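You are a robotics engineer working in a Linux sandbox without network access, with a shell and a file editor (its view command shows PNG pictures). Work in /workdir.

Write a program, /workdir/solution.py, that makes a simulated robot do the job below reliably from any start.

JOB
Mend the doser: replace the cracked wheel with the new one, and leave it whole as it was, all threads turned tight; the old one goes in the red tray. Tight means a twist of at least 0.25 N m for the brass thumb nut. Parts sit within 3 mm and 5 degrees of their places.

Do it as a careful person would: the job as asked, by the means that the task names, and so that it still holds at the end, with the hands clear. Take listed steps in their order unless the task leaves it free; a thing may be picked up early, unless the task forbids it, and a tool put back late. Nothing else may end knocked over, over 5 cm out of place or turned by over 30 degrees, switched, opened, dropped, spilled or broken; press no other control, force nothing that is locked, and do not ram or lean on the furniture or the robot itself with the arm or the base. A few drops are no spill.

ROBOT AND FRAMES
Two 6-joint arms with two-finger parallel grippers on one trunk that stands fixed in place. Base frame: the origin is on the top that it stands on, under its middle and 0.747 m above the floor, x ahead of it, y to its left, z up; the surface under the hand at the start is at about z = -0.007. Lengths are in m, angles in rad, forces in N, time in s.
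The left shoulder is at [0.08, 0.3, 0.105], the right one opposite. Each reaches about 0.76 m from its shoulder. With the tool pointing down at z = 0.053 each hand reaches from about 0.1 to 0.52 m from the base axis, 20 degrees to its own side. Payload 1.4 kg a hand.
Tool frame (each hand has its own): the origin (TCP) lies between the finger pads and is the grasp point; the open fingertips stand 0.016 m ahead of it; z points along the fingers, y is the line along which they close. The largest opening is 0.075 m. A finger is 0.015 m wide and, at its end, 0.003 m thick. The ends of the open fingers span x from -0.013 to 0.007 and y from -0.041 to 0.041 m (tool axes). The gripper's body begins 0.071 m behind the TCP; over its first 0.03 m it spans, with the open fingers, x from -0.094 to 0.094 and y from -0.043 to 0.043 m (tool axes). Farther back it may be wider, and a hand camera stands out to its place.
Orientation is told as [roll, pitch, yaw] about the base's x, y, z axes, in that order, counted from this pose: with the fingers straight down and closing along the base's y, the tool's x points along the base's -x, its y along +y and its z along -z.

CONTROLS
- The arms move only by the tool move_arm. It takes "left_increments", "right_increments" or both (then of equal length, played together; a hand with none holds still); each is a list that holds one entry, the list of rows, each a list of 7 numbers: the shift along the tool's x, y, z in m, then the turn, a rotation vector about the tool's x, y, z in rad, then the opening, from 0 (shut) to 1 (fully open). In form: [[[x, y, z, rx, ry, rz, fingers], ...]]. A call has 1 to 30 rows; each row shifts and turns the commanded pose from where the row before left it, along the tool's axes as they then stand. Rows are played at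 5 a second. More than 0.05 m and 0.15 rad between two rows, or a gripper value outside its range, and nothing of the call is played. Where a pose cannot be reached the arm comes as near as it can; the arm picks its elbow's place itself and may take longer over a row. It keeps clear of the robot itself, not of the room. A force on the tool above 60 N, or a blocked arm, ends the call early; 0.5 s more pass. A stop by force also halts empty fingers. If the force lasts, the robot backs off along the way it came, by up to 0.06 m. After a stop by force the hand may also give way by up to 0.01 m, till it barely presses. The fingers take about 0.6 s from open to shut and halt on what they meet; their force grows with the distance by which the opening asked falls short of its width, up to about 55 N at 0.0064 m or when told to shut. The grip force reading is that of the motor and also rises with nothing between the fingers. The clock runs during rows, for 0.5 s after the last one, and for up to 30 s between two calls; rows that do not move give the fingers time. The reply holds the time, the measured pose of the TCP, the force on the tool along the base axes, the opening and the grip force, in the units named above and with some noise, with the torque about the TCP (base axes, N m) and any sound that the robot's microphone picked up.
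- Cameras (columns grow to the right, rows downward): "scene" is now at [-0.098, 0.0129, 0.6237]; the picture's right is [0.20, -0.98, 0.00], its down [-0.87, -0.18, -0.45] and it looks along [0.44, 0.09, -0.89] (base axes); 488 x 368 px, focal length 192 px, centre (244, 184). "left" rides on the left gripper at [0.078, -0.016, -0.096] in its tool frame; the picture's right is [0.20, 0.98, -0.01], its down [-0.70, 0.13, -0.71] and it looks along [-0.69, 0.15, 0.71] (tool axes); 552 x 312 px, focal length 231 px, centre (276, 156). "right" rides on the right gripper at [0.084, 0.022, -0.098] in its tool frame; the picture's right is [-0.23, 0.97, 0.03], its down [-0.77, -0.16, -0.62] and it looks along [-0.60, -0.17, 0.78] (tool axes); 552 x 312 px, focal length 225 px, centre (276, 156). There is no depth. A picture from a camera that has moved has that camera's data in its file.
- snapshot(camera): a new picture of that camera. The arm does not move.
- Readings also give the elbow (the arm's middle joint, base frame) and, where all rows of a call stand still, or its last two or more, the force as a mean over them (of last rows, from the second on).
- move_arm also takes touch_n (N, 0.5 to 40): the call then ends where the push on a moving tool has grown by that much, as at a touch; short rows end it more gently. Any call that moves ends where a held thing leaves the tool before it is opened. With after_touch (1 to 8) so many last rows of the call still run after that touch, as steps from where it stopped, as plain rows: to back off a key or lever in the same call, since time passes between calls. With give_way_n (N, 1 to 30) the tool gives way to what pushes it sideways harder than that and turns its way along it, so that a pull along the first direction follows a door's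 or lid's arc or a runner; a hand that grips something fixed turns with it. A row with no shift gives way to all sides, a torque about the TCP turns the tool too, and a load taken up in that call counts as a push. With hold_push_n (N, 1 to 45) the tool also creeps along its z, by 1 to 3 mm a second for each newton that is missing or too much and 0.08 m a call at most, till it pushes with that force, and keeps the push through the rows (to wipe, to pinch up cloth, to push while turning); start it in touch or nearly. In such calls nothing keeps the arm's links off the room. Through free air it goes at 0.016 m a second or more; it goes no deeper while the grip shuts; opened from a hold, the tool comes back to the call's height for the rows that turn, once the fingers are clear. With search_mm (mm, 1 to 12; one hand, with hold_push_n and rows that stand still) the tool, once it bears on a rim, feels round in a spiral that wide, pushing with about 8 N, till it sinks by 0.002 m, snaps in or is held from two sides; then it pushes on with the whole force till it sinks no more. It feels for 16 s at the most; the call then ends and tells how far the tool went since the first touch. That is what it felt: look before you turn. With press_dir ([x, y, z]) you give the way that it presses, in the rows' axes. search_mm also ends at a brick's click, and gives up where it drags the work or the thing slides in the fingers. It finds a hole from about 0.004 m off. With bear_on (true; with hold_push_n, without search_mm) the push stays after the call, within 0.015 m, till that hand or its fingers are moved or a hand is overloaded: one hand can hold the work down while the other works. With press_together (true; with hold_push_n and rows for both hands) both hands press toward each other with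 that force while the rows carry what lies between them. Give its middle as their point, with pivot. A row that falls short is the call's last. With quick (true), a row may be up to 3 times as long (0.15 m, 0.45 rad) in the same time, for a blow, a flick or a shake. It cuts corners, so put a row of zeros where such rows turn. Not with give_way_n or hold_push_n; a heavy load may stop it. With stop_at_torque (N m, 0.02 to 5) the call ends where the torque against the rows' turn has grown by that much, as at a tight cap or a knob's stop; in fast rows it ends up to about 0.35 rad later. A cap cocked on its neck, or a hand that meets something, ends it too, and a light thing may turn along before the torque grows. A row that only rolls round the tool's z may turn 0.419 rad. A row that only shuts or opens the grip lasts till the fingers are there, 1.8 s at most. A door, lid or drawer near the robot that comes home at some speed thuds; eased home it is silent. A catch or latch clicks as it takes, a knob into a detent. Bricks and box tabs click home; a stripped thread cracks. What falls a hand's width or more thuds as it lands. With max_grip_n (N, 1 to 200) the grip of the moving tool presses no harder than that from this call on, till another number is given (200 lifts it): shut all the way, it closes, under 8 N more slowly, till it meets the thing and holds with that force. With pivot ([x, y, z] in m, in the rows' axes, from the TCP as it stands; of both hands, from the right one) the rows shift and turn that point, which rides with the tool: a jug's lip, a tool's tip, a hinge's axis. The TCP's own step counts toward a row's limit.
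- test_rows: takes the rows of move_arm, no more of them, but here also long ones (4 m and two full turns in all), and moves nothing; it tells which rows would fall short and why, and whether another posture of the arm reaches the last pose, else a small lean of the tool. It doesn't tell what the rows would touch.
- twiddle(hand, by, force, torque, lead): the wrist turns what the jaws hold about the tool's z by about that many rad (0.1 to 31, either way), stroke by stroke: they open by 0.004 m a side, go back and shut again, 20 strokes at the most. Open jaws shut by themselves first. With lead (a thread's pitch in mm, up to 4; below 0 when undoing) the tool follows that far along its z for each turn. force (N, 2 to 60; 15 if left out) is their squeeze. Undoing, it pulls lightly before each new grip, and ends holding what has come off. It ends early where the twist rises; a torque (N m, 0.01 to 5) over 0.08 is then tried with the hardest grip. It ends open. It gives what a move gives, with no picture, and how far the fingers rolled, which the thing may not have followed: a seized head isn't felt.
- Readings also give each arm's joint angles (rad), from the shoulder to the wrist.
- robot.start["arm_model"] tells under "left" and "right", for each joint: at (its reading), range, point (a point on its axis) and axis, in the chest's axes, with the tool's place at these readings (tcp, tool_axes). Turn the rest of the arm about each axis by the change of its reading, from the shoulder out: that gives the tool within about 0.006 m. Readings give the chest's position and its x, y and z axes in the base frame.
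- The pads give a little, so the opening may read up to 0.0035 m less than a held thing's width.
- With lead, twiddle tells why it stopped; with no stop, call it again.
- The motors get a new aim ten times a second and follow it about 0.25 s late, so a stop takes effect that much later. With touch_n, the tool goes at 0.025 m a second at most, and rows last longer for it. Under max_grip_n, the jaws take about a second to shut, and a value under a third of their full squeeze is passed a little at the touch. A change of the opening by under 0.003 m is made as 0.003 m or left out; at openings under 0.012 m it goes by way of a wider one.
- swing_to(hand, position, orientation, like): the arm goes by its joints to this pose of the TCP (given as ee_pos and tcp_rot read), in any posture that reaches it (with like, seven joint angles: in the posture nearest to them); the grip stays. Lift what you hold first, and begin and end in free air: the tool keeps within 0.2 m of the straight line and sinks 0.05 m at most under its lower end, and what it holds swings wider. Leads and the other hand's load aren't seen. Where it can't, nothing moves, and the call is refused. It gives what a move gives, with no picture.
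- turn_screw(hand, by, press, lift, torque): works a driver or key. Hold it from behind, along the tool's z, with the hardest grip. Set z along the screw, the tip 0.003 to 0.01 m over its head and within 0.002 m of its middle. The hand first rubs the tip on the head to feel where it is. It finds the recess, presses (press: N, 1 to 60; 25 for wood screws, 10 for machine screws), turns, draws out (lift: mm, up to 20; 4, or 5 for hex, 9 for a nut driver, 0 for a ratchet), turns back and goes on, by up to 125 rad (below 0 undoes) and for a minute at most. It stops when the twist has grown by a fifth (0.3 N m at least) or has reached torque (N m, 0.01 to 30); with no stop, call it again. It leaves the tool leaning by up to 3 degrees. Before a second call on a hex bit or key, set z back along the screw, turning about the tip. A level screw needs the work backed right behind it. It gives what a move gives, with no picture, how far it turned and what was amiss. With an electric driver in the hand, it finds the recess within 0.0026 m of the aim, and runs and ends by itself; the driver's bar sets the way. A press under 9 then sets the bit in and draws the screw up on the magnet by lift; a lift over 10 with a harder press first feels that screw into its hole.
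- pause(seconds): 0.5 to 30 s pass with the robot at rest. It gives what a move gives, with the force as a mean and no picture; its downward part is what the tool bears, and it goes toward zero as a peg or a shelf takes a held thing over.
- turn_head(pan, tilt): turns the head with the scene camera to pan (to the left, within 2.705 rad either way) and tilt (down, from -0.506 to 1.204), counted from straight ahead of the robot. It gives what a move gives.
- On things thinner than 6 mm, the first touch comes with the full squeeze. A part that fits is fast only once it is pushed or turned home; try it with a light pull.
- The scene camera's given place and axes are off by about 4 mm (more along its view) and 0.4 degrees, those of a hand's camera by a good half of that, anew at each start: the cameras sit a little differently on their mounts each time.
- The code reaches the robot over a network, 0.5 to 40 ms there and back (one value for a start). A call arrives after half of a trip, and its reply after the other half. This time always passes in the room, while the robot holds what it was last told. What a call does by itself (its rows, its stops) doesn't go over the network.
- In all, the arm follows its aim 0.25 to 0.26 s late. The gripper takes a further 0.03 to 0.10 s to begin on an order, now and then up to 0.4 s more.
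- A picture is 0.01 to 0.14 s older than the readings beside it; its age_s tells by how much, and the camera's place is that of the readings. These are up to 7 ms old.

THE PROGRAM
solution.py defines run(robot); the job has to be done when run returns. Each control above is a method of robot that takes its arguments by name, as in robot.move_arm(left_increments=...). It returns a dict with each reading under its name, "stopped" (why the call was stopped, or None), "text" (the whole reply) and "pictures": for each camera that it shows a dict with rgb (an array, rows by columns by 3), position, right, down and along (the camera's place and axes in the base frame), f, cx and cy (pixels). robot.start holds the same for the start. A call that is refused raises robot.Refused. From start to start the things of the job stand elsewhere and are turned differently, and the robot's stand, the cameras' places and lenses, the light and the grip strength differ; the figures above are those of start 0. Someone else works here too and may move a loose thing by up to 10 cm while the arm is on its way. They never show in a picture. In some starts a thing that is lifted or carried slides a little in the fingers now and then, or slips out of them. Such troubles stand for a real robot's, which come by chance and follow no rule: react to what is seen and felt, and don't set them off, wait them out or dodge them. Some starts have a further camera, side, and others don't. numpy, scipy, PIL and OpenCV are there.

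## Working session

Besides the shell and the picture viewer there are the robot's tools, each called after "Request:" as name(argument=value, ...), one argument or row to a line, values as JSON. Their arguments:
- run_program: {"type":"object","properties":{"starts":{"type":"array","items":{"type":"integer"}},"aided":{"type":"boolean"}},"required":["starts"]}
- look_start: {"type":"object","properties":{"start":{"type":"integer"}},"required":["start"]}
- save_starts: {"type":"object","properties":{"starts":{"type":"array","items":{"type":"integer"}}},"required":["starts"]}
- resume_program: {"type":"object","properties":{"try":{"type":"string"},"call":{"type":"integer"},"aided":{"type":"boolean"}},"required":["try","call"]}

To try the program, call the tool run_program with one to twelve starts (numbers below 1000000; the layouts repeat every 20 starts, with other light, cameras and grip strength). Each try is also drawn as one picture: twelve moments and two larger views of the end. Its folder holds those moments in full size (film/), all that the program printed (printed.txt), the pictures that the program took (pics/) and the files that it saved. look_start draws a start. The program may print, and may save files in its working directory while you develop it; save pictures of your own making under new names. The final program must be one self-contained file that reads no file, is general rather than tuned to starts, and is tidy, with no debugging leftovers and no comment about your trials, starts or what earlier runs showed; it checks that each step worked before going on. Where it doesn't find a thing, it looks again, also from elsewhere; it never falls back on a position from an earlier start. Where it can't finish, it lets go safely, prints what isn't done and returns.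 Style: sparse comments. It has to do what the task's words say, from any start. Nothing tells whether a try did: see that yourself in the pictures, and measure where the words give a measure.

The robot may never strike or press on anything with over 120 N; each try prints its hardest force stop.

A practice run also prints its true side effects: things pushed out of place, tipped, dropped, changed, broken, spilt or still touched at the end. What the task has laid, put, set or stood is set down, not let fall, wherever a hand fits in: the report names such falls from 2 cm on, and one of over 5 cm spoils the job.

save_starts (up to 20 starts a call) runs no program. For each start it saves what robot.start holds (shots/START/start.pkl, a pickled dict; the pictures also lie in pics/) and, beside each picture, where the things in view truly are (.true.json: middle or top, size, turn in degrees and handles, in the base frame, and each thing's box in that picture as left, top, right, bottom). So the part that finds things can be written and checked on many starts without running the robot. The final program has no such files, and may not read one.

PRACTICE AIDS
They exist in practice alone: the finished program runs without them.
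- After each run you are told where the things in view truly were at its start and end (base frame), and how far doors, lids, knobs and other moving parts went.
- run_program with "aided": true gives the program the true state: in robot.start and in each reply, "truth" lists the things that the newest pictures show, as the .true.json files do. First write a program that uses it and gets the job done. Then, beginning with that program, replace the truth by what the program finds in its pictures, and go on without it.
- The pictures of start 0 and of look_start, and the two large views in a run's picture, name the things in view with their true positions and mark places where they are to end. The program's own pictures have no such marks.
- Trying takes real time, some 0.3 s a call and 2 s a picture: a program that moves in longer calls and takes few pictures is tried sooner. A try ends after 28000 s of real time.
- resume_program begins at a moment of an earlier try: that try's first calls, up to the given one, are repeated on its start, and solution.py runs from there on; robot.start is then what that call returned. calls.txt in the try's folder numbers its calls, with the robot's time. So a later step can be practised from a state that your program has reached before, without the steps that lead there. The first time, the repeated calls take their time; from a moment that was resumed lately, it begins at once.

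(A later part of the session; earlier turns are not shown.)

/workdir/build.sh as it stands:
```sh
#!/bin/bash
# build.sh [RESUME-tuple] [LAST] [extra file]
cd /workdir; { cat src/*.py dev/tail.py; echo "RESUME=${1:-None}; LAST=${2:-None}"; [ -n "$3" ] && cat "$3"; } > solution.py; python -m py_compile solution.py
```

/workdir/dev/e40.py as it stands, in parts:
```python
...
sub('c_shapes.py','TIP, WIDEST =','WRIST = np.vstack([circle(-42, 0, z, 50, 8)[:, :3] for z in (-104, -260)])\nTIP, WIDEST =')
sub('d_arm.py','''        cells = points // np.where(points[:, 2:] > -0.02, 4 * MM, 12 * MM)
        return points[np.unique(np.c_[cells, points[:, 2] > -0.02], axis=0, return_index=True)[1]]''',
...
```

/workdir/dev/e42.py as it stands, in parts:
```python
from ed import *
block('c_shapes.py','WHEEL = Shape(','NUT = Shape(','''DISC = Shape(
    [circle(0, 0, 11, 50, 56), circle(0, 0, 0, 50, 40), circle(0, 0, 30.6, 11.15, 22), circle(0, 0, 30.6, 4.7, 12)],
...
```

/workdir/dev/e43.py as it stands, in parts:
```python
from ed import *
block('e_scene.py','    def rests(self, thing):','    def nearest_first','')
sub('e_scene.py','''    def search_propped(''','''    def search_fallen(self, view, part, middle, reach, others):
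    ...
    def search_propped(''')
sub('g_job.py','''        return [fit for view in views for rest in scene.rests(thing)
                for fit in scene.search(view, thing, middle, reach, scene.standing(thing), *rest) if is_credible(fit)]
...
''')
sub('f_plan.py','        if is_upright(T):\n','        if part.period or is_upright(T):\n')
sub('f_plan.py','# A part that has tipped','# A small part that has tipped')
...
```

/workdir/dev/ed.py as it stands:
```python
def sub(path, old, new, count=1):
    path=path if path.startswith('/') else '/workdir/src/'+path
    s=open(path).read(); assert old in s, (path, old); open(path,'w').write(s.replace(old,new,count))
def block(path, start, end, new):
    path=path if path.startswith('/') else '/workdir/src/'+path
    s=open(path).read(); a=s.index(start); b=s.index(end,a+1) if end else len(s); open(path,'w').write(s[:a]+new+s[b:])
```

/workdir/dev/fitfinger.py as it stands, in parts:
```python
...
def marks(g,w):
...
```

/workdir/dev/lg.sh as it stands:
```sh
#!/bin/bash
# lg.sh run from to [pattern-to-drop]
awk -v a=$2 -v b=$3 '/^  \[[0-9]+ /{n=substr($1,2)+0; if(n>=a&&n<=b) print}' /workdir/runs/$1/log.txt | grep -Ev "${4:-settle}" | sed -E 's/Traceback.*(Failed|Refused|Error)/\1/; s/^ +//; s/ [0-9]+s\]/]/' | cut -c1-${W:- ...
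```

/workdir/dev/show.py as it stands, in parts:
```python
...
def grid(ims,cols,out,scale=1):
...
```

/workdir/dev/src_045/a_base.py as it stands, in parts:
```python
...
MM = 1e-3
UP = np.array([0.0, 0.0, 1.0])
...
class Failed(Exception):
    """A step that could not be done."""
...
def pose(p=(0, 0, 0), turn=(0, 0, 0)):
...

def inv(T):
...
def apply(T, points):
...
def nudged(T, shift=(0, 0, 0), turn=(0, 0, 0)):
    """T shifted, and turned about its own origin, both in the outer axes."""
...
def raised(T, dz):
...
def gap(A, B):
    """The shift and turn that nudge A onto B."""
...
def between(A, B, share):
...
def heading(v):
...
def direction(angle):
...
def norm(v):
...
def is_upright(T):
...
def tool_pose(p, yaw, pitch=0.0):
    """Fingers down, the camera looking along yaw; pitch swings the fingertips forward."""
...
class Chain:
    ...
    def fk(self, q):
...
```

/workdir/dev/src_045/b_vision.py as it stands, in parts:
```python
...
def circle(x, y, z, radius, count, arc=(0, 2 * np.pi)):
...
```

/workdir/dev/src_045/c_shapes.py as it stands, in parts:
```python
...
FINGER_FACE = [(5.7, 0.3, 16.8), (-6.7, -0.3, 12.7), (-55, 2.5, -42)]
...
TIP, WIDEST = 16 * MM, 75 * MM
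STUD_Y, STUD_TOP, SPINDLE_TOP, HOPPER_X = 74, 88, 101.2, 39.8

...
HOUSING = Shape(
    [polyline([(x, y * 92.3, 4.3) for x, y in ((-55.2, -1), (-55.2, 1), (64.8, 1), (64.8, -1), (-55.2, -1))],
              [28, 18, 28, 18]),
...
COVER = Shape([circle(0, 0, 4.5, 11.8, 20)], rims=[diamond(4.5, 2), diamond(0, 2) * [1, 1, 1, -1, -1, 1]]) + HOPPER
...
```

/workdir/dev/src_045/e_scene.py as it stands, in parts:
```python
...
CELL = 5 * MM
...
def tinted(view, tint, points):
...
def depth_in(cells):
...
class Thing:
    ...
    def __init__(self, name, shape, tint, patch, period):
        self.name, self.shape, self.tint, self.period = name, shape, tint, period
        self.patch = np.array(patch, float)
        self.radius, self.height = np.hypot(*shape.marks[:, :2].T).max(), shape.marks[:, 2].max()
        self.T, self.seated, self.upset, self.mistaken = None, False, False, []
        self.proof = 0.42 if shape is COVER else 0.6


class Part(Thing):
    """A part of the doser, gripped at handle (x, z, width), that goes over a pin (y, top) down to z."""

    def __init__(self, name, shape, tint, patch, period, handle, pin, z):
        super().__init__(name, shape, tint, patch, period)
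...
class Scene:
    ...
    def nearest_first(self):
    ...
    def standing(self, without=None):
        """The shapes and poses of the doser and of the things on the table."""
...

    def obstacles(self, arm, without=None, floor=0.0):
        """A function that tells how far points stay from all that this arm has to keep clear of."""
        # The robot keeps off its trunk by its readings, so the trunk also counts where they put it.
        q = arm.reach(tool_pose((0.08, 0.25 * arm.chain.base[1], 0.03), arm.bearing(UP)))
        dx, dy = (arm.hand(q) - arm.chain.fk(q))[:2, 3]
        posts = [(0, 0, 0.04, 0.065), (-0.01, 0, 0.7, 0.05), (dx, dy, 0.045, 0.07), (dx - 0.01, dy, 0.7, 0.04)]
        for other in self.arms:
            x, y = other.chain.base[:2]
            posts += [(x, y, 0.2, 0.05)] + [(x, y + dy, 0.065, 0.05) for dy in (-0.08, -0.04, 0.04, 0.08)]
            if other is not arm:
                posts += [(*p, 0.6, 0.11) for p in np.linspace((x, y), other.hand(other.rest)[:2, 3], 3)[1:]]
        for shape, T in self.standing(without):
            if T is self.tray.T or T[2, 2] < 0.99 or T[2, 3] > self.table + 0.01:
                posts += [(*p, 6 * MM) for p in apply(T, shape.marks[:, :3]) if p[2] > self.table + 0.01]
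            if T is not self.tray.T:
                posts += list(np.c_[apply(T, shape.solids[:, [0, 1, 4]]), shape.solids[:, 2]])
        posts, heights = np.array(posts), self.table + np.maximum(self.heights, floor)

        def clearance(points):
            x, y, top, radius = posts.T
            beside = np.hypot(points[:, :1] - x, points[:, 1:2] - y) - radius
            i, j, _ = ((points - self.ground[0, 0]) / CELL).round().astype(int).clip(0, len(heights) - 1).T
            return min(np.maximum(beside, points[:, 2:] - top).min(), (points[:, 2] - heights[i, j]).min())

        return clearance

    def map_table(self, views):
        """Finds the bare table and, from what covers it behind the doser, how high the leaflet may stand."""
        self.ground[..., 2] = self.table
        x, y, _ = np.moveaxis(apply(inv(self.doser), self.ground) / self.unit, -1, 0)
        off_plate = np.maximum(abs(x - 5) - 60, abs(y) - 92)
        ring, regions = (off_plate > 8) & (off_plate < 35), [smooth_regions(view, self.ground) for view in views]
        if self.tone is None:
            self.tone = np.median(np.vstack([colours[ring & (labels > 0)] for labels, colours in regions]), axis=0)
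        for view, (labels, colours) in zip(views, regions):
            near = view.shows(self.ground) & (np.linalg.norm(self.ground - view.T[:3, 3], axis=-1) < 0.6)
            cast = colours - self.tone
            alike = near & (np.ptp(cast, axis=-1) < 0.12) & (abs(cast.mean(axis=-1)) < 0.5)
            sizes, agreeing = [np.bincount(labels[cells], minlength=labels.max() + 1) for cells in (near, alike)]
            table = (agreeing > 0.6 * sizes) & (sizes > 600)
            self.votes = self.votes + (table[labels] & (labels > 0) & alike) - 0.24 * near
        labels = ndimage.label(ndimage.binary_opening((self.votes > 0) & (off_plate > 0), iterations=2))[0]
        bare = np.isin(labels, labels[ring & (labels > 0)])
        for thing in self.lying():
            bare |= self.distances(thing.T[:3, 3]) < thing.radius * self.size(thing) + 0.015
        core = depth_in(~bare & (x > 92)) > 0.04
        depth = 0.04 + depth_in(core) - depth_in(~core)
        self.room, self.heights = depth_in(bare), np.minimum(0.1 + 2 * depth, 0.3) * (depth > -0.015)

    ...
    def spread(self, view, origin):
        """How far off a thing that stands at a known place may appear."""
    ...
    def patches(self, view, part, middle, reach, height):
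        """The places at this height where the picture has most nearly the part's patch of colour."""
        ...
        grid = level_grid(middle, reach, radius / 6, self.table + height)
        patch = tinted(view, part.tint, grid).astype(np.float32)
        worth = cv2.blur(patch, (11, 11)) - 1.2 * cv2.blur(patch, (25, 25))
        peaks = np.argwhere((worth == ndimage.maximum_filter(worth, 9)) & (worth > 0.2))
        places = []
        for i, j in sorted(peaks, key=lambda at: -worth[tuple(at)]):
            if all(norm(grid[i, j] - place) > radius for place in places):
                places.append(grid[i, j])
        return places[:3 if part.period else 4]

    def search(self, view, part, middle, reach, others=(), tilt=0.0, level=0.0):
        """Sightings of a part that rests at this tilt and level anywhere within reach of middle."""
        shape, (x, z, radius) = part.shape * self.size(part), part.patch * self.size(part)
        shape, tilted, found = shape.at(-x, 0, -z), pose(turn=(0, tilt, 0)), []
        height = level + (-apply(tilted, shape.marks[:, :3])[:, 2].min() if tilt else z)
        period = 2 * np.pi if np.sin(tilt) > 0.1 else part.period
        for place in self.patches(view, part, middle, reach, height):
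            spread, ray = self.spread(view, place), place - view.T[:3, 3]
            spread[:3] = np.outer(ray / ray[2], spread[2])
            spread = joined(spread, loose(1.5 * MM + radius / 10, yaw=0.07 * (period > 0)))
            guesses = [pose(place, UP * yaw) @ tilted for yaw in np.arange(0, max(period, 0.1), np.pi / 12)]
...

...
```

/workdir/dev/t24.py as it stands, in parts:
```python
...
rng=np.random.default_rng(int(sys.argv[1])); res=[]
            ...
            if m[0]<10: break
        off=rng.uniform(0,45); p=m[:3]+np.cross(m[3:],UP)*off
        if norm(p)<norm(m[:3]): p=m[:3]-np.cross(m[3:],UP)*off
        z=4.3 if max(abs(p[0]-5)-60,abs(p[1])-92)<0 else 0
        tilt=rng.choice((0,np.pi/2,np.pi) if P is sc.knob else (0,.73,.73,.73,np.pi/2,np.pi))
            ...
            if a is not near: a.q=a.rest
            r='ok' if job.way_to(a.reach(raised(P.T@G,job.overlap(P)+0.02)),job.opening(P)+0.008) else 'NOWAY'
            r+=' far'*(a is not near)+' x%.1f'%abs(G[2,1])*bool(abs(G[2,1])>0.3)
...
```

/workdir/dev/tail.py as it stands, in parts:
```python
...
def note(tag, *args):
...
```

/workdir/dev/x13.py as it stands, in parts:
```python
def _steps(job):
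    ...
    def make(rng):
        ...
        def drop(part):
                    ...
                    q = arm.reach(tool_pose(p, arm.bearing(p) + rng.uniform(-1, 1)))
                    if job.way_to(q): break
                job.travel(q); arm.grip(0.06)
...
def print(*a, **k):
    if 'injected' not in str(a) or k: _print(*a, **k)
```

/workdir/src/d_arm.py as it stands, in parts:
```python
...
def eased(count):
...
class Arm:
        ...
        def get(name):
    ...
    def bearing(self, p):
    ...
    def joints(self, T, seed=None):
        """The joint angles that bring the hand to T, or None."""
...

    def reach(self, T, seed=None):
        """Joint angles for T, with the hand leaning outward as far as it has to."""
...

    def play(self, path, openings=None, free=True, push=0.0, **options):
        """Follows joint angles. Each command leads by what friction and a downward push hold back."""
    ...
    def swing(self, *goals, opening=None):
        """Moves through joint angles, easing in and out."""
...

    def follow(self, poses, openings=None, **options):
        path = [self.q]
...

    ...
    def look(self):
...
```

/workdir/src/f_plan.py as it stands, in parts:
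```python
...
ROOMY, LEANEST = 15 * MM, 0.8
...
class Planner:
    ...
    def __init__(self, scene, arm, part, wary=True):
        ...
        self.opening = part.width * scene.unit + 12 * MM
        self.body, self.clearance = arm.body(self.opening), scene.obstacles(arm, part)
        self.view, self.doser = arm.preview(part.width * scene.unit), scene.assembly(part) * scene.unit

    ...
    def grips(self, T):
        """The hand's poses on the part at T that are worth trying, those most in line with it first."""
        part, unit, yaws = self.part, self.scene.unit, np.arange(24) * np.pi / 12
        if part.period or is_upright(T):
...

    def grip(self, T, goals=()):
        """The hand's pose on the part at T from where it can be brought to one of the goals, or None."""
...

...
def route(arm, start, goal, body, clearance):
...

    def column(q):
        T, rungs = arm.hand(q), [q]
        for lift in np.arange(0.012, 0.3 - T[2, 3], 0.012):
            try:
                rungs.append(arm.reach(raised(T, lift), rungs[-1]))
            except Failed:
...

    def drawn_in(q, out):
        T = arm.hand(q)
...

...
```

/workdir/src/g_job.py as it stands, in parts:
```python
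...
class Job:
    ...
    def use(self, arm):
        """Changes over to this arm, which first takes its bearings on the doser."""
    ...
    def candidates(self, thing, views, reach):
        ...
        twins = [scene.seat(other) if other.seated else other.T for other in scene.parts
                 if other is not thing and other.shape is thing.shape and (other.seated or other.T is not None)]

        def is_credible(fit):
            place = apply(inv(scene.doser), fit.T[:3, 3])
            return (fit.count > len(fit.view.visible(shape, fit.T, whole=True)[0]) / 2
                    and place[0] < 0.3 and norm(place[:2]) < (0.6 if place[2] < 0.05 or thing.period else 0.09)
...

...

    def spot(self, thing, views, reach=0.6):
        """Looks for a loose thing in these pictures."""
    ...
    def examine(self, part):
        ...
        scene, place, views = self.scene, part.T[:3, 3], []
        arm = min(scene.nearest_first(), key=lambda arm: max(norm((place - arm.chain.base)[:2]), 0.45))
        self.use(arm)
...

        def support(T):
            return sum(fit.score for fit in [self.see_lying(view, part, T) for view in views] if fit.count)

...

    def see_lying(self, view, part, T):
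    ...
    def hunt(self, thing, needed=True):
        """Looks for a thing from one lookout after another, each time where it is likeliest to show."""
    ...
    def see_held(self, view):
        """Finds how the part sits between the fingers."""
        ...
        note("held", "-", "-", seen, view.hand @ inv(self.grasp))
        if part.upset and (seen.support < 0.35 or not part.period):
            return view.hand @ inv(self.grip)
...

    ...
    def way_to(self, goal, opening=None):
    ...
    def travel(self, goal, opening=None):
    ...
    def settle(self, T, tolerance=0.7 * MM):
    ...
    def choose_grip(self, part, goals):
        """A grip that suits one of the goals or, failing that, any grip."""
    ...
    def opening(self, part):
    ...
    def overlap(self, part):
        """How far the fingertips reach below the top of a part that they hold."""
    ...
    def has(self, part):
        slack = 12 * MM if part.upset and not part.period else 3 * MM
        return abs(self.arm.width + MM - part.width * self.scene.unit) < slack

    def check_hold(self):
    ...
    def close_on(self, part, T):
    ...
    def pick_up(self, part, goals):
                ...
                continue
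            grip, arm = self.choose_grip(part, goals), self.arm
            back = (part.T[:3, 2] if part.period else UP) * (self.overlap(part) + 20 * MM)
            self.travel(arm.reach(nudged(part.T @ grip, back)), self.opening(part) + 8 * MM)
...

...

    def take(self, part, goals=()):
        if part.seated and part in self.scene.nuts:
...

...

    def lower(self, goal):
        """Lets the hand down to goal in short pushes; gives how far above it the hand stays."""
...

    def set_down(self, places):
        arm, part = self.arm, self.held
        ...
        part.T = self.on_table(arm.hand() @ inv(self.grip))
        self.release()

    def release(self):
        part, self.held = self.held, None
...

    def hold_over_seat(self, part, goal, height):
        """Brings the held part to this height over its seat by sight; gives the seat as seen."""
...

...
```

View /tmp/a.png

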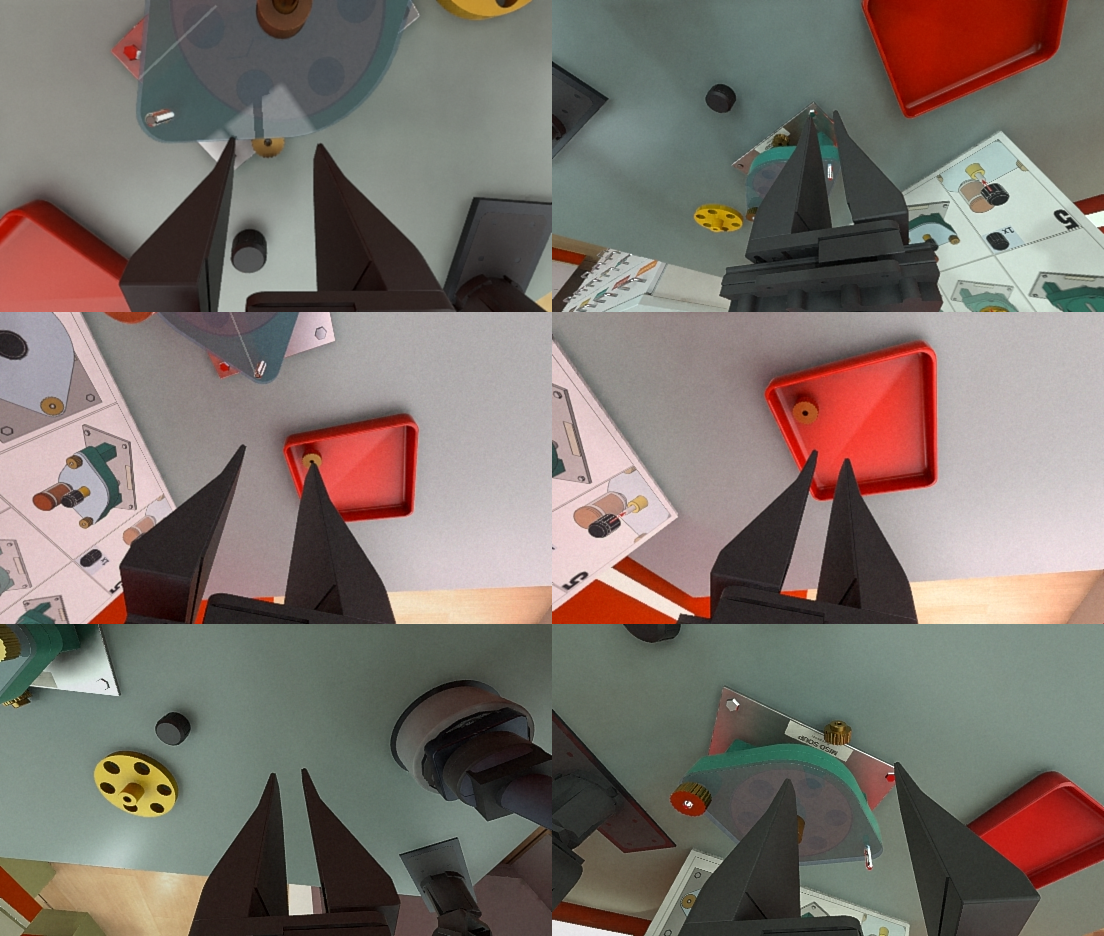

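```bash
cd /workdir/dev; export OMP_NUM_THREADS=1 OPENBLAS_NUM_THREADS=1; python - <<'E'
from ed import *
# arm
block('d_arm.py','    def reach(self','    def play(self','''    def leaning(self, T, seed=None):
        """Joint angles for T, with the hand leaning outward as far as it has to, or None."""
        axis = np.cross(direction(self.bearing(T[:3, 3])), UP)
        tries = (self.joints(nudged(T, turn=axis * angle), seed) for angle in np.linspace(0, 1.05, 29) ** 1.4)
        return next((q for q in tries if q is not None), None)

    def reach(self, T):
        q = self.leaning(T)
        if q is None:
            raise Failed(f"the {self.side} arm cannot reach {T[:3, 3].round(2)}")
        return q

    def track(self, q, poses):
        """Joint angles from q through these poses, as far as the arm can follow them smoothly."""
        path = [q]
        for T in poses:
            q = self.leaning(T, q)
            if q is None or np.abs(q - path[-1]).max() > 0.42:
                break
            path.append(q)
        return path

''')
block('d_arm.py','    def follow(self','    def grip(self','''    def follow(self, poses, **options):
        self.play(self.track(self.q, poses)[1:] or [self.q], **options)

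    def line(self, goal, pace=10 * MM, **options):
        start = self.hand()
        d = gap(start, goal)
        count = int(max(norm(d[:3]) / pace, norm(d[3:]) / 0.09)) + 1
        self.follow([between(start, goal, share) for share in eased(count)], **options)

''')
block('f_plan.py','    def column(q)','    def drawn_in','''    def column(q):
        T = arm.hand(q)
        return arm.track(q, [raised(T, lift) for lift in np.arange(0.012, 0.3 - T[2, 3], 0.012)])

''')
# scene
sub('e_scene.py','''        self.proof = 0.42 if shape is COVER else 0.6
''','''        self.proof = 0.42 if shape is COVER else 0.6

    @property
    def tumbled(self):
        """Whether it is a small round thing that may have rolled anywhere."""
        return self.upset and not self.period
''')
block('e_scene.py','    def obstacles(self','    def map_table','''    def obstacles(self, arm, without=None, floor=0.0, hollow=False):
        """A function that tells how far points stay from what this arm must not touch.

        Only with hollow does the room under a thing count as free.
        """
        # The robot keeps off its trunk by its readings, so the trunk also counts where they put it.
        q = arm.reach(tool_pose((0.08, 0.25 * arm.chain.base[1], 0.03), arm.bearing(UP)))
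        dx, dy = (arm.hand(q) - arm.chain.fk(q))[:2, 3]
        posts = [(0, 0, 0.04, 0.065), (-0.01, 0, 0.7, 0.05), (dx, dy, 0.045, 0.07), (dx - 0.01, dy, 0.7, 0.04)]
        roofs = []
        for other in self.arms:
            x, y = other.chain.base[:2]
            posts += [(x, y, 0.2, 0.05)] + [(x, y + dy, 0.065, 0.05) for dy in (-0.08, -0.04, 0.04, 0.08)]
            if other is not arm:
                roofs += [(*p, 0.6, 0.11, 0.12) for p in np.linspace((x, y), other.hand(other.rest)[:2, 3], 3)[1:]]
        for shape, T in self.standing(without):
            solids = np.c_[apply(T, shape.solids[:, [0, 1, 4]]), shape.solids[:, 2]]
            if T is self.tray.T or T[2, 2] < 0.99 or T[2, 3] > self.table + 0.01:
                posts += [(*p, 6 * MM) for p in apply(T, shape.marks[:, :3]) if p[2] > self.table + 0.01]
            if T is self.doser:
                roofs += list(np.c_[solids, self.table + shape.solids[:, 3]])
            elif T is not self.tray.T:
                posts += list(solids)
        x, y, top, radius, bottom = np.array([(*post, -1) for post in posts] + roofs).T
        bottom, heights = bottom if hollow else -1, self.table + np.maximum(self.heights, floor)

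        def clearance(points):
            beside = np.hypot(points[:, :1] - x, points[:, 1:2] - y) - radius
            beyond = np.maximum(points[:, 2:] - top, bottom - points[:, 2:])
            i, j, _ = ((points - self.ground[0, 0]) / CELL).round().astype(int).clip(0, len(heights) - 1).T
            return min(np.maximum(beside, beyond).min(), (points[:, 2] - heights[i, j]).min())

        return clearance

    def off_plate(self, points):
        """How many mm these points lie outside the doser's base plate."""
        x, y, _ = np.moveaxis(apply(inv(self.doser), points) / self.unit, -1, 0)
        return np.maximum(abs(x - 5) - 60, abs(y) - 92)

''')
sub('e_scene.py','''        x, y, _ = np.moveaxis(apply(inv(self.doser), self.ground) / self.unit, -1, 0)
        off_plate = np.maximum(abs(x - 5) - 60, abs(y) - 92)
''','''        behind, off_plate = apply(inv(self.doser), self.ground)[..., 0] > 92 * self.unit, self.off_plate(self.ground)
''')
sub('e_scene.py','depth_in(~bare & (x > 92))','depth_in(~bare & behind)')
block('e_scene.py','        patch = tinted(view, part.tint, grid)','    def search(self','''        places = []
        # Brass stands out from the red tray only where it looks yellow.
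        for tint in [part.tint] + ["yellow"] * (part.upset and part in self.nuts):
            patch = tinted(view, tint, grid).astype(np.float32)
            worth = cv2.blur(patch, (11, 11)) - 1.2 * cv2.blur(patch, (25, 25))
            peaks = np.argwhere((worth == ndimage.maximum_filter(worth, 9)) & (worth > 0.2))
            most = len(places) + (3 if part.period else 4)
            for i, j in sorted(peaks, key=lambda at: -worth[tuple(at)]):
                if len(places) < most and all(norm(grid[i, j] - place) > radius for place in places):
                    places.append(grid[i, j])
        return places

''')
sub('e_scene.py','''            spread[:3] = np.outer(ray / ray[2], spread[2])
''','''            place = place + ray / ray[2] * PLATE * self.unit * (part.upset and not level and self.off_plate(place) < 0)
            spread[:3] = np.outer(ray / ray[2], spread[2])
''')
sub('c_shapes.py','STUD_Y, STUD_TOP, SPINDLE_TOP, HOPPER_X = 74,','PLATE, STUD_Y, STUD_TOP, SPINDLE_TOP, HOPPER_X = 4.3, 74,')
sub('c_shapes.py','y * 92.3, 4.3)','y * 92.3, PLATE)')
# planner
sub('f_plan.py','''        self.body, self.clearance = arm.body(self.opening), scene.obstacles(arm, part)
''','''        self.body = arm.body(self.opening)
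        self.clearance = scene.obstacles(arm, part, hollow=part.tumbled and part.T is not None)
''')
block('f_plan.py','        part, unit, yaws = self.part','    def grip(self','''        part, unit, yaws, grips = self.part, self.scene.unit, np.arange(24) * np.pi / 12, []
        if part.period or is_upright(T):
            pitches = (0, 0.15, -0.15, 0.3, -0.3, 0.45, 0.6, 0.75)
            grips += [tool_pose(part.handle * unit, yaw, pitch) for pitch in pitches for yaw in yaws]
        if part.tumbled and T is part.T:
            # It is best taken across its axis, with the fingertips just over what it lies on.
            foot = [*apply(T, UP * 10 * unit)[:2], self.scene.bottom(part, T) + 2 * MM]
            for yaw, pitch in product(yaws + heading(T[:3, 2]), (0.3, -0.3, 0.55, -0.55, 0.68, -0.68)):
                toe = FINGER_FACE[int(pitch < 0)]
                grips.append(inv(T) @ tool_pose(foot, yaw, pitch) @ pose(-np.array(toe) * [MM, 0, MM]))
        return sorted((grip for grip in grips if abs(grip[2, 1]) <= self.askew), key=lean)

''')
# job
sub('g_job.py','''        def is_credible(fit):
            place = apply(inv(scene.doser), fit.T[:3, 3])
''','''        clearance = scene.obstacles(self.arm, thing, hollow=True)

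        def is_credible(fit):
            place = apply(inv(scene.doser), fit.T[:3, 3])
            if thing.tumbled and clearance(apply(fit.T, [UP * 10 * MM])) < 0:
                return False
''')
sub('g_job.py','''(other.seated or other.T is not None)]

''','''(other.seated or other.T is not None)]
''')
block('g_job.py','        arm = min(scene.nearest_first(), key=lambda arm: max(norm((place','        def support(T)','''        arm = min(scene.nearest_first(), key=lambda arm: max(abs(norm((place - arm.chain.base)[:2]) - 0.3), 0.15))
        self.use(arm)
        out = max(norm((place - arm.chain.base)[:2]), 0.17)
        over = [*(arm.chain.base + out * direction(arm.bearing(place)))[:2], place[2]]
        for roll in (-1.7, 0, 1.7):
            for height in (0.12, 0.15) if part.period else (0.06, 0.1, 0.15):
                q = arm.leaning(tool_pose(over + UP * height, arm.bearing(place) + roll))
                roomy = q is not None and scene.obstacles(arm)(apply(arm.hand(q), self.body(60 * MM))) > ROOMY
                way = roomy and self.way_to(q, 60 * MM)
                if way:
                    arm.swing(*way, opening=15 * MM if part.period else 60 * MM)
                    break
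            views.append(arm.look())

''')
sub('g_job.py','''        slack = 12 * MM if part.upset and not part.period else 3 * MM
        return abs(self.arm.width + MM - part.width * self.scene.unit) < slack
''','''        return abs(self.arm.width + MM - part.width * self.scene.unit) < (12 if part.tumbled else 3) * MM
''')
sub('g_job.py','if part.upset and (seen.support < 0.35 or not part.period):','if part.tumbled or (part.upset and seen.support < 0.35):')
block('g_job.py','            back = (part.T[:3, 2] if','    def take(self','''            back = part.T[:3, :3] @ (-grip[:3, 2] * 60 * MM if part.tumbled else UP * (self.overlap(part) + 20 * MM))
            self.travel(arm.reach(nudged(part.T @ grip, back)), self.opening(part) + 8 * MM)
            view = arm.look()
            seen = self.see_lying(view, part, part.T)
            note("lying", seen, part.T)
            hidden = part.tumbled and seen.count < 15
            if hidden or seen.support > lenience * part.proof * (1 if is_upright(part.T) else 0.7):
                break
            if not self.spot(part, [view], 0.15):
                self.hunt(part)
        else:
            raise Failed(f"the {part.name} is not where it seemed to be")
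        part.T, self.grip = seen.T, grip
        self.settle(nudged(seen.T @ grip, back * part.upset))
        if part.upset and self.lower(seen.T @ grip, back / norm(back)) > 7 * MM:
            raise Failed("something is in the hand's way")
        self.close_on(part, seen.T)
        self.draw_clear(seen.T[2, 3] < self.scene.table + 0.04)
        self.see_held(arm.look())

    def draw_clear(self, sideways):
        """Lifts the held part a little, and out from under what it lies by."""
        hand, body, clearance = raised(self.arm.hand(), 12 * MM), self.body(), self.scene.obstacles(self.arm)
        for aside in (0, 20 * MM, 40 * MM):
            goals = [nudged(hand, mark[:3]) for mark in circle(0, 0, 0, aside, 16)]
            goal = max(goals, key=lambda T: clearance(np.maximum(apply(T, body), [-1, -1, self.scene.table + 0.02])))
            if not sideways or clearance(apply(goal, body)) > 3 * MM:
                break
        self.arm.line(goal, 5 * MM)

''')
block('g_job.py','    def lower(self','    def set_down','''    def lower(self, goal, up=UP):
        """Lets the hand down to goal in short pushes; gives how far above it the hand stays."""
        arm, left, stalls = self.arm, gap(goal, self.arm.hand())[:3] @ up, 0
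        while left > 0.5 * MM and stalls < 2:
            arm.line(nudged(goal, up * max(left - (9 + 4 * stalls) * MM, -4 * MM)), 2 * MM, free=False)
            self.check_hold()
            note("lower", gap(goal, arm.hand()), arm)
            before, left = left, gap(goal, arm.hand())[:3] @ up
            stalls = stalls + 1 if left > before - 1.5 * MM else 0
        return left

''')
sub('g_job.py','''            self.release()
        arm.line(raised(arm.hand(), 30 * MM), 5 * MM, free=False)
''','''            self.let_go()
        arm.line(nudged(arm.hand(), UP * 30 * MM if self.held else -arm.hand()[:3, 2] * 60 * MM), 5 * MM, free=False)
''')
block('g_job.py','    def release(self','    def hold_over_seat','''    def let_go(self):
        part, self.held = self.held, None
        self.arm.grip(self.opening(part))

    def release(self):
        rise = self.overlap(self.held) + 12 * MM
        self.let_go()
        self.arm.line(raised(self.arm.hand(), rise))

''')
E
grep -n "opening=" ../src/*.py | grep line; sed -i 's/job.way_to(a.reach(raised(P.T@G,job.overlap(P)+0.02))/job.way_to(a.reach(P.T@G@pose(-UP*0.06))/; s/off=rng.uniform(0,45)/off=rng.uniform(-15,30)/; s/if norm(p)<norm(m\[:3\]):/if (norm(p)<norm(m[:3]))!=(off<0):/' t24.py;  python t24.py 0 12 046_start341 043_start320 043_start322 043_start325 043_start330
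```

```text
-15  nut t0.7 NONE; -12 knob t0.0 NOWAY far; -11 knob t0.0 NONE; -11 knob t1.6 NONE; -11 knob t0.0 NONE; -6  nut t0.7 ok far x0.5; -4  nut t1.6 ok far x0.7; -3 knob t0.0 ok far; -2 knob t1.6 ok x0.5; -1 knob t1.6 ok x0.9; -1 knob t1.6 ok far x0.5; 0  nut t0.7 ok x0.6; 2  nut t0.7 ok x0.6; 3  nut t0.7 ok x0.5; 4  nut t0.7 ok x0.6; 17  nut t1.6 ok x0.7; 23  nut t3.1 NONE; 28  nut t0.7 ok x0.7; 28  nut t0.7 ok x0.7; 30  nut t0.7 ok x0.7
54 60 max t 20.4
```

```bash
cd /workdir/dev; export OMP_NUM_THREADS=1 OPENBLAS_NUM_THREADS=1; python - <<'E'
from ed import *
block('g_job.py','        for aside in (0, 20 * MM, 40 * MM):','    def take(self','''        goals = [nudged(hand, mark[:3]) for aside in (0.02, 0.04) * sideways for mark in circle(0, 0, 0, aside, 12)]
        self.arm.line(max([hand, *goals], key=lambda T: min(clearance(apply(T, body)), 4 * MM)), 5 * MM)

''')
sub('g_job.py','self.draw_clear(seen.T[2, 3] < self.scene.table + 0.04)','self.draw_clear(sideways=bool(seen.T[2, 3] < self.scene.table + 0.04))')
sub('g_job.py','''            grip, arm = self.choose_grip(part, goals), self.arm
''','''            grip, arm = self.choose_grip(part, goals if part.period or is_upright(part.T) else ()), self.arm
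''')
sub('/workdir/dev/t24.py','''        z=4.3 if''','''        if __import__('os').environ.get('BASE'):
            off=rng.uniform(70,170); b=job.arm.chain.base; w=b*[1,1,0]+direction(job.arm.bearing(sc.doser[:3,3])+rng.normal()*.4)*off*MM; p=apply(inv(sc.doser),w)/sc.unit*[1,1,0]
        z=4.3 if''')
E
python t24.py 0 12 046_start341 043_start320 043_start322 043_start325 043_start330 & BASE=1 python t24.py 0 10 046_start341 043_start327 043_start322 043_start325; wait
```

```text
71  nut t3.1 NONE; 71  nut t3.1 NONE; 74  nut t0.7 NONE; 74 knob t0.0 NONE; 77  nut t1.6 NONE; 79 knob t1.6 NONE; 83  nut t0.0 NONE; 86  nut t0.7 NONE; 89  nut t0.7 NONE; 89 knob t1.6 NONE; 115 knob t1.6 ok x1.0; 121  nut t0.7 ok x0.6; 125  nut t0.7 ok x0.6; 129 knob t1.6 ok x0.9; 133  nut t0.7 ok x0.5; 135  nut t3.1 NONE; 139  nut t3.1 NONE; 141  nut t0.7 ok x0.3; 141 knob t0.0 NOWAY; 143 knob t3.1 NONE; 155  nut t1.6 ok x0.5; 162 knob t0.0 NONE; 163  nut t0.7 NONE; 167 knob t1.6 ok x0.5
24 40 max t 6.4
-15  nut t0.7 NONE; -12 knob t0.0 NOWAY far; -11 knob t0.0 NONE; -11 knob t1.6 NONE; -11 knob t0.0 NONE; -6  nut t0.7 ok far x0.5; -4  nut t1.6 ok far x0.7; -3 knob t0.0 ok far; -2 knob t1.6 ok x0.5; -1 knob t1.6 ok x0.9; -1 knob t1.6 ok far x0.5; 0  nut t0.7 ok x0.6; 2  nut t0.7 ok x0.6; 3  nut t0.7 ok x0.5; 4  nut t0.7 ok x0.6; 17  nut t1.6 ok x0.7; 23  nut t3.1 NONE; 28  nut t0.7 ok x0.7; 28  nut t0.7 ok x0.7; 30  nut t0.7 ok x0.7
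54 60 max t 20.5
```

```bash
cd /workdir/dev; python - <<'E'
from ed import *
sub('/workdir/dev/x13.py','q = arm.reach(','q = arm.leaning(')
sub('/workdir/dev/x13.py','if job.way_to(q): break','if q is not None and job.way_to(q): break')
sub('/workdir/dev/x13.py',"if 'injected' not in str(a) or k","if 'Trouble' not in str(a) or k")
E
cd ..; ./build.sh None None dev/x13.py
```

```text
(no output)
```

Request:
run_program(
  starts=[320,321,322,323,325,327,329,331],
  aided=true,
)

```text
start 320: the program ran to its end; ended at 1304 s after 641 calls; force stops 0; side effects: none; picture: runs/048_start320/film.png
truly, at the start (base frame, m): doser cover middle [0.304, 0.076, 0.088], turned -134.0 degrees; red tray top [0.477, 0.322, -0.003], turned -132.0 degrees; red tray middle [0.477, 0.322, 0.006], turned -132.0 degrees; leaflet middle [0.599, -0.124, 0.13], turned -137.0 degrees
truly, at the end (base frame, m): new wheel middle [0.154, -0.008, 0.009], turned 24.0 degrees; doser cover middle [0.304, 0.076, 0.088], turned -134.0 degrees; brass thumb nut middle [0.222, 0.221, 0.006], turned -32.0 degrees; black doser knob middle [0.315, 0.256, 0.005], turned 157.0 degrees; cracked wheel middle [0.304, 0.076, 0.065], turned -134.0 degrees; red tray top [0.477, 0.322, -0.003], turned -132.0 degrees; red tray middle [0.477, 0.322, 0.006], turned -132.0 degrees; leaflet middle [0.599, -0.124, 0.13], turned -137.0 degrees
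OK knob
OK left thumb nut
OK left thumb nut
OK knob
GAVE UP seven tries with the left thumb nut came to nothing
The doser is mended.
calls 641 pics 159 clock 1304.2 real 2203

start 321: the program ran to its end; ended at 1124 s after 584 calls; force stops 0; side effects: none; picture: runs/048_start321/film.png
truly, at the start (base frame, m): new wheel middle [0.37, -0.314, 0.01], turned 57.0 degrees; leaflet middle [0.609, 0.066, 0.134], turned -69.0 degrees
truly, at the end (base frame, m): new wheel middle [0.37, -0.314, 0.01], turned 57.0 degrees; doser cover middle [0.313, -0.056, 0.086], turned -84.0 degrees; brass thumb nut middle [0.277, -0.235, 0.002], turned -74.0 degrees; black doser knob middle [0.177, -0.063, 0.006], turned -123.0 degrees; cracked wheel middle [0.313, -0.056, 0.064], turned -84.0 degrees; red tray top [0.255, 0.205, -0.002], turned -92.0 degrees; red tray middle [0.255, 0.205, 0.007], turned -92.0 degrees
OK knob
OK left thumb nut
OK left thumb nut
OK knob
OK left thumb nut
The doser is mended.
calls 584 pics 125 clock 1124.4 real 1875

start 322: the program ran to its end; ended at 2033 s after 880 calls; force stops 0; side effects: none; picture: runs/048_start322/film.png
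truly, at the start (base frame, m): new wheel middle [0.177, 0.238, 0.012], turned -133.0 degrees; doser cover middle [0.348, 0.234, 0.091], turned -129.0 degrees; brass thumb nut middle [0.396, 0.293, 0.076], turned -129.0 degrees; brass thumb nut middle [0.299, 0.175, 0.076], turned -129.0 degrees; black doser knob middle [0.347, 0.234, 0.097], turned -129.0 degrees; cracked wheel middle [0.347, 0.234, 0.068], turned -129.0 degrees; red tray top [0.482, 0.469, 0.0], turned -133.0 degrees; red tray middle [0.482, 0.469, 0.008], turned -133.0 degrees; leaflet middle [0.651, 0.121, 0.135], turned -146.0 degrees
truly, at the end (base frame, m): new wheel middle [0.177, 0.238, 0.012], turned -133.0 degrees; doser cover middle [0.348, 0.234, 0.091], turned -129.0 degrees; brass thumb nut middle [0.037, 0.067, 0.004], turned 78.0 degrees; brass thumb nut middle [0.299, 0.175, 0.076], turned -129.0 degrees; black doser knob middle [0.137, 0.05, 0.008], turned -53.0 degrees; cracked wheel middle [0.347, 0.234, 0.068], turned -129.0 degrees; red tray top [0.482, 0.469, 0.0], turned -133.0 degrees; red tray middle [0.482, 0.469, 0.008], turned -133.0 degrees
OK knob
OK left thumb nut
GAVE UP seven tries with the left thumb nut came to nothing
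OK knob
The doser is mended.
calls 880 pics 330 clock 2032.5 real 3123

start 323: the program ran to its end; ended at 837 s after 369 calls; force stops 0; side effects: none; picture: runs/048_start323/film.png
truly, at the start (base frame, m): doser cover middle [0.199, 0.229, 0.087], turned -97.0 degrees; red tray top [0.232, 0.502, -0.005], turned -96.0 degrees; leaflet middle [0.481, 0.301, 0.131], turned -111.0 degrees; red tray middle [0.232, 0.502, 0.003], turned -96.0 degrees
truly, at the end (base frame, m): new wheel middle [0.148, 0.011, 0.008], turned 130.0 degrees; doser cover middle [0.199, 0.229, 0.087], turned -97.0 degrees; black doser knob middle [0.282, 0.056, 0.003], turned 147.0 degrees; red tray top [0.232, 0.502, -0.005], turned -96.0 degrees; red tray middle [0.232, 0.502, 0.003], turned -96.0 degrees; leaflet middle [0.481, 0.301, 0.131], turned -111.0 degrees; sealed noodle cup middle [0.471, -0.622, 0.301], turned -95.0 degrees; sealed noodle cup middle [0.451, -0.788, 0.301], turned -95.0 degrees
OK knob
GAVE UP seven tries with the left thumb nut came to nothing
OK knob
The doser is mended.
calls 369 pics 96 clock 837.4 real 1535

start 325: the program ran to its end; ended at 884 s after 494 calls; force stops 0; side effects: none; picture: runs/048_start325/film.png
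truly, at the start (base frame, m): new wheel middle [0.353, -0.131, 0.014], turned 57.0 degrees; doser cover middle [0.31, -0.322, 0.091], turned 142.0 degrees; brass thumb nut middle [0.37, -0.369, 0.077], turned 142.0 degrees; black doser knob middle [0.31, -0.322, 0.097], turned 142.0 degrees; cracked wheel middle [0.31, -0.322, 0.069], turned 142.0 degrees; red tray top [0.569, -0.465, 0.002], turned 137.0 degrees; red tray middle [0.569, -0.465, 0.01], turned 137.0 degrees; leaflet middle [0.209, -0.623, 0.127], turned 137.0 degrees
truly, at the end (base frame, m): new wheel middle [0.359, -0.126, 0.014], turned 58.0 degrees; doser cover middle [0.31, -0.322, 0.091], turned 142.0 degrees; brass thumb nut middle [0.262, -0.127, 0.005], turned 45.0 degrees; brass thumb nut middle [0.251, -0.275, 0.077], turned 142.0 degrees; black doser knob middle [0.242, -0.167, 0.009], turned -55.0 degrees; cracked wheel middle [0.31, -0.322, 0.069], turned 142.0 degrees; red tray top [0.569, -0.465, 0.002], turned 137.0 degrees; leaflet middle [0.209, -0.623, 0.127], turned 137.0 degrees; red tray middle [0.569, -0.465, 0.01], turned 137.0 degrees
OK knob
OK left thumb nut
OK left thumb nut
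OK knob
OK left thumb nut
The doser is mended.
calls 494 pics 105 clock 883.5 real 1477

start 327: the program ran to its end; ended at 906 s after 472 calls; force stops 0; side effects: none; picture: runs/048_start327/film.png
truly, at the start (base frame, m): doser cover middle [0.308, 0.166, 0.09], turned -137.0 degrees; brass thumb nut middle [0.364, 0.219, 0.075], turned -137.0 degrees; cracked wheel middle [0.307, 0.166, 0.066], turned -137.0 degrees; red tray top [0.474, 0.396, -0.002], turned -147.0 degrees; red tray middle [0.474, 0.396, 0.006], turned -147.0 degrees; leaflet middle [0.597, 0.036, 0.118], turned -134.0 degrees
truly, at the end (base frame, m): new wheel middle [0.118, 0.074, 0.01], turned -137.0 degrees; doser cover middle [0.308, 0.166, 0.09], turned -137.0 degrees; brass thumb nut middle [0.268, 0.29, 0.001], turned -61.0 degrees; black doser knob middle [0.333, 0.324, 0.006], turned 11.0 degrees; red tray top [0.476, 0.397, -0.002], turned -147.0 degrees; red tray middle [0.476, 0.397, 0.006], turned -147.0 degrees
OK knob
OK left thumb nut
OK left thumb nut
OK knob
OK left thumb nut
The doser is mended.
calls 472 pics 107 clock 906.3 real 1475

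start 329: the program ran to its end; ended at 997 s after 516 calls; force stops 0; side effects: none; picture: runs/048_start329/film.png
truly, at the start (base frame, m): new wheel middle [0.359, -0.249, 0.01], turned -87.0 degrees; red tray top [0.277, 0.207, -0.003], turned -75.0 degrees; red tray middle [0.277, 0.207, 0.006], turned -75.0 degrees; leaflet middle [0.609, -0.011, 0.123], turned -84.0 degrees
truly, at the end (base frame, m): new wheel middle [0.359, -0.249, 0.01], turned -87.0 degrees; doser cover middle [0.312, -0.069, 0.089], turned -86.0 degrees; brass thumb nut middle [0.236, -0.275, 0.006], turned -153.0 degrees; black doser knob middle [0.168, -0.085, 0.005], turned -158.0 degrees; cracked wheel middle [0.312, -0.069, 0.066], turned -86.0 degrees; red tray top [0.277, 0.207, -0.003], turned -75.0 degrees; red tray middle [0.277, 0.207, 0.006], turned -75.0 degrees
OK knob
OK left thumb nut
OK left thumb nut
GAVE UP seven tries with the left thumb nut came to nothing
OK knob
The doser is mended.
calls 516 pics 136 clock 997.4 real 1695

start 331: the program ran to its end; ended at 944 s after 440 calls; force stops 0; side effects: none; picture: runs/048_start331/film.png
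truly, at the start (base frame, m): new wheel middle [0.3, -0.279, 0.01], turned 91.0 degrees; red tray top [0.264, 0.181, -0.003], turned -81.0 degrees; leaflet middle [0.598, -0.022, 0.132], turned -94.0 degrees
truly, at the end (base frame, m): new wheel middle [0.3, -0.279, 0.01], turned 91.0 degrees; doser cover middle [0.313, -0.068, 0.092], turned -85.0 degrees; red tray top [0.264, 0.184, -0.003], turned -81.0 degrees; red tray middle [0.264, 0.184, 0.006], turned -81.0 degrees
OK knob
GAVE UP seven tries with the left thumb nut came to nothing
GAVE UP seven tries with the knob came to nothing
The doser is mended.
calls 440 pics 134 clock 944.3 real 1522
```

```bash
cd /workdir/dev; export OMP_NUM_THREADS=1 OPENBLAS_NUM_THREADS=1; cat > tb.py <<'E'
# compact tracebacks: run
import sys,re
last=None
for l in open('/workdir/runs/%s/log.txt'%sys.argv[1]):
    if 'TROUBLE' in l:
        m=re.split(r'(?:Failed|Refused): ',l)[-1].strip()
        if m=='injected': continue
        m=re.sub(r'the (left|right) arm was stopped: (stopped in row \d+ \(\w+ hand\): )?|the (left|right) thumb ','',m)[:45]
        t='>'.join([f for f in re.findall(r', in (\w+)',l)[1:] if f not in('drop','fetch','take','line','follow','play','call')])+' '+m
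        print(' '+l.split()[0][1:] if t==last else '\n   '+t+' @'+l.split()[0][1:],end=''); last=t
    elif '=== step' in l: print(' ['+l.split()[0][1:],l.split()[-1]+']',end=''); last=None
print()
E
for s in 320 321 322 323 325 327 329 331; do echo -n == $s; python tb.py 048_start$s; done
```

```text
== 320 [31 knob] [31 knob] [83 nut] [261 nut] [369 knob] [477 nut]
   pick_up>reach the left arm cannot reach [0.2 0.3 0.1] @560 576 592 608 624 640
== 321 [31 knob] [31 knob] [141 nut] [267 nut] [359 knob] [467 nut]
== 322 [31 knob] [31 knob] [136 nut] [254 nut]
   pick_up nut is not where it seemed to be @357
   pick_up>choose_grip nut cannot be reached @428 481
   pick_up nut is not where it seemed to be @601
   pick_up>hunt nut is not in sight @638
   pick_up nut is not where it seemed to be @755 [755 knob]
   pick_up>settle something is in the hand's way @795
== 323 [31 knob] [31 knob] [137 nut]
   pick_up>hunt nut is not in sight @230 235
   pick_up>choose_grip nut cannot be reached @241 256 271 286 [286 knob]
== 325 [31 knob] [31 knob]
   pick_up>see_held the knob has swung round in the fingers @71 [116 nut] [223 nut] [332 knob] [381 nut]
== 327 [31 knob] [31 knob] [139 nut] [261 nut] [337 knob] [389 nut]
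   pick_up>choose_grip nut cannot be reached @414 430
== 329 [31 knob] [31 knob] [81 nut] [196 nut]
   lay_aside>set_down>swing the held thing left the tool; the commanded p @297
   pick_up>reach the right arm cannot reach [ 0.2 -0.2 0.1] @342 358 374 390 406 [406 knob]
== 331 [31 knob] [31 knob] [113 nut]
   pick_up>reach the right arm cannot reach [-0. -0.5 0.1] @218 234 250 266 282 298 [298 knob]
   pick_up>reach the right arm cannot reach [ 0. -0.6 0.1] @359 375 391 407 423 439
```

```bash
cd /workdir/dev; export OMP_NUM_THREADS=1 OPENBLAS_NUM_THREADS=1; python tl.py 048_start323 nut 200 290 | awk '{k=$2$3$4$5; if(k!=p|| NR%3==0)print; p=k}';  W=110 ./lg.sh 048_start323 205 256 'TEXT|settle|doser|lower|spot (red|new|knob)' | tail -22; echo; python tl.py 048_start322 nut 262 430 | awk '{k=$2$3$4$5; if(k!=p|| NR%3==0)print; p=k}'; W=110 ./lg.sh 048_start322 262 430 'TEXT|settle|doser|lower|spot (red|new|knob)|nut $' | head -24
```

```text
222 ([-2, 71, 100], 1) | None
241 ([-87, -47, 7], 180) | ([-69, 1, 7], 0)
249 ([-87, -47, 7], 180) | ([-85, -45, 7], 180)
268 ([-87, -47, 7], 180) | ([-84, -46, 7], 180)
[206] pulled [0.5 0.2 0.6] F[ -3.4 -2.2 -13.5] T[ 15. -73. 9.] w24.1
[211] closed 24.1 [ 0.1 -0.4 0.3 4.3 -10. -1749.5]
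[213] pulled [ 0.8 -0.1 0.7] F[ -1.5 -2.6 -14.2] T[ 22. -67. 7.] w24.1
[218] closed 23.9 [ 0.2 -0.5 -1.6 -6.6 11. -1748.1]
[220] pulled [ 0.4 -0.4 8.7] F[-1. -0.6 -3.6] T[ 1. -8. 2.] w23.9
[221] lift 0 [-0.5 -0.3 7.1 -4.1 9.1 0.8] F[-2.7 -1.3 -4.5] T[ 1. -2. -1.] w23.9
[222] held - - 0.83/32/0.4 [ 0.1 -0.3 -0.1 -5.9 -1.7 -0. ]
[222] cost 0.8
[224] TROUBLE Failed: injected
[230] examine left thumb nut 16.60/0/0/t42 11.11/0/0/t42 8.08/0/0/t42 6.50/0/0/t90 4.69/0/0/t90 3.45/0/0/t90
[230] TROUBLE Failed: the left thumb nut is not in sight
[235] examine left thumb nut 13.14/0/0/t42 8.02/0/0/t90 6.20/0/0/t90 6.08/0/0/t90 3.52/0/0/t42 2.27/0/0/t42
[235] TROUBLE Failed: the left thumb nut is not in sight
[241] examine left thumb nut 43.50/0/0/t180 22.67/0/0/t0 21.33/0/0/t42 11.66/0/0/t42 11.34/0/0/t42 9.83/0/0/t9
[241] TROUBLE Failed: the left thumb nut cannot be reached
[249] spot left thumb nut 0.74/94/0.3/t180 0.72/63/0.6/t0 0.68/63/0.9/t42 0.53/76/0.9/t90
[256] examine left thumb nut 53.59/0/0/t180 42.36/0/0/t0 32.71/0/0/t42 26.97/0/0/t90 13.65/0/0/t42 13.54/0/0/t
[256] TROUBLE Failed: the left thumb nut cannot be reached

267 ([-129, -319, 7], 0) | ([-22, -85, 7], 0)
289 ([-129, -319, 7], 0) | ([-10, 184, 10], 42)
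341 ([-129, -319, 7], 0) | ([18, 185, 10], 42)
389 ([-129, -319, 7], 0) | ([-163, -83, 10], 42)
[262] TROUBLE Failed: injected
[277] spot left thumb nut 0.54/58/0.4/t42 0.58/51/1.5/t42
[285] examine left thumb nut 19.90/0/0/t90 19.37/0/0/t0 18.81/0/0/t90 17.73/0/0/t90 12.02/0/0/t90 11.00/0/0/t4
[287] spot left thumb nut 0.65/50/2.6/t42
[293] examine left thumb nut 24.71/0/0/t42 17.95/0/0/t180 16.84/0/0/t0 15.21/0/0/t90 9.12/0/0/t90 8.34/0/0/t42
[307] spot left thumb nut 0.58/65/1.2/t42
[313] examine left thumb nut 13.82/0/0/t90 9.19/0/0/t0 8.41/0/0/t42 3.10/0/0/t42 1.77/0/0/t42 1.68/0/0/t180
[317] spot left thumb nut 0.52/93/2.8/t90
[323] examine left thumb nut -1.84/0/0/t42 -13.65/0/0/t0 -16.45/0/0/t90 -25.78/0/0/t180
[339] spot left thumb nut 0.61/53/2.0/t42
[345] examine left thumb nut 14.39/0/0/t0 13.00/0/0/t42 8.70/0/0/t180 8.25/0/0/t90 8.10/0/0/t90 7.71/0/0/t42
[357] spot left thumb nut 0.57/65/2.0/t90
[357] TROUBLE Failed: the left thumb nut is not where it seemed to be
[377] spot left thumb nut 0.60/93/2.9/t90
[385] examine left thumb nut 7.74/0/0/t90 3.92/0/0/t42 1.92/0/0/t180 1.89/0/0/t0
[387] spot left thumb nut 0.54/50/3.0/t42
[393] examine left thumb nut 14.79/0/0/t90 13.96/0/0/t90 11.57/0/0/t42 5.19/0/0/t42 4.82/0/0/t90 3.84/0/0/t90
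[417] spot left thumb nut 0.58/35/2.0/t42
[423] examine left thumb nut -3.70/0/0/t42 -7.06/0/0/t0 -16.78/0/0/t180 -18.29/0/0/t90
[425] spot left thumb nut 0.56/51/2.4/t42
[428] examine left thumb nut 45.78/0/0/t42 45.39/0/0/t42 45.08/0/0/t42 35.15/0/0/t90 35.06/0/0/t90 29.97/0/0/t
[428] TROUBLE Failed: the left thumb nut cannot be reached
```

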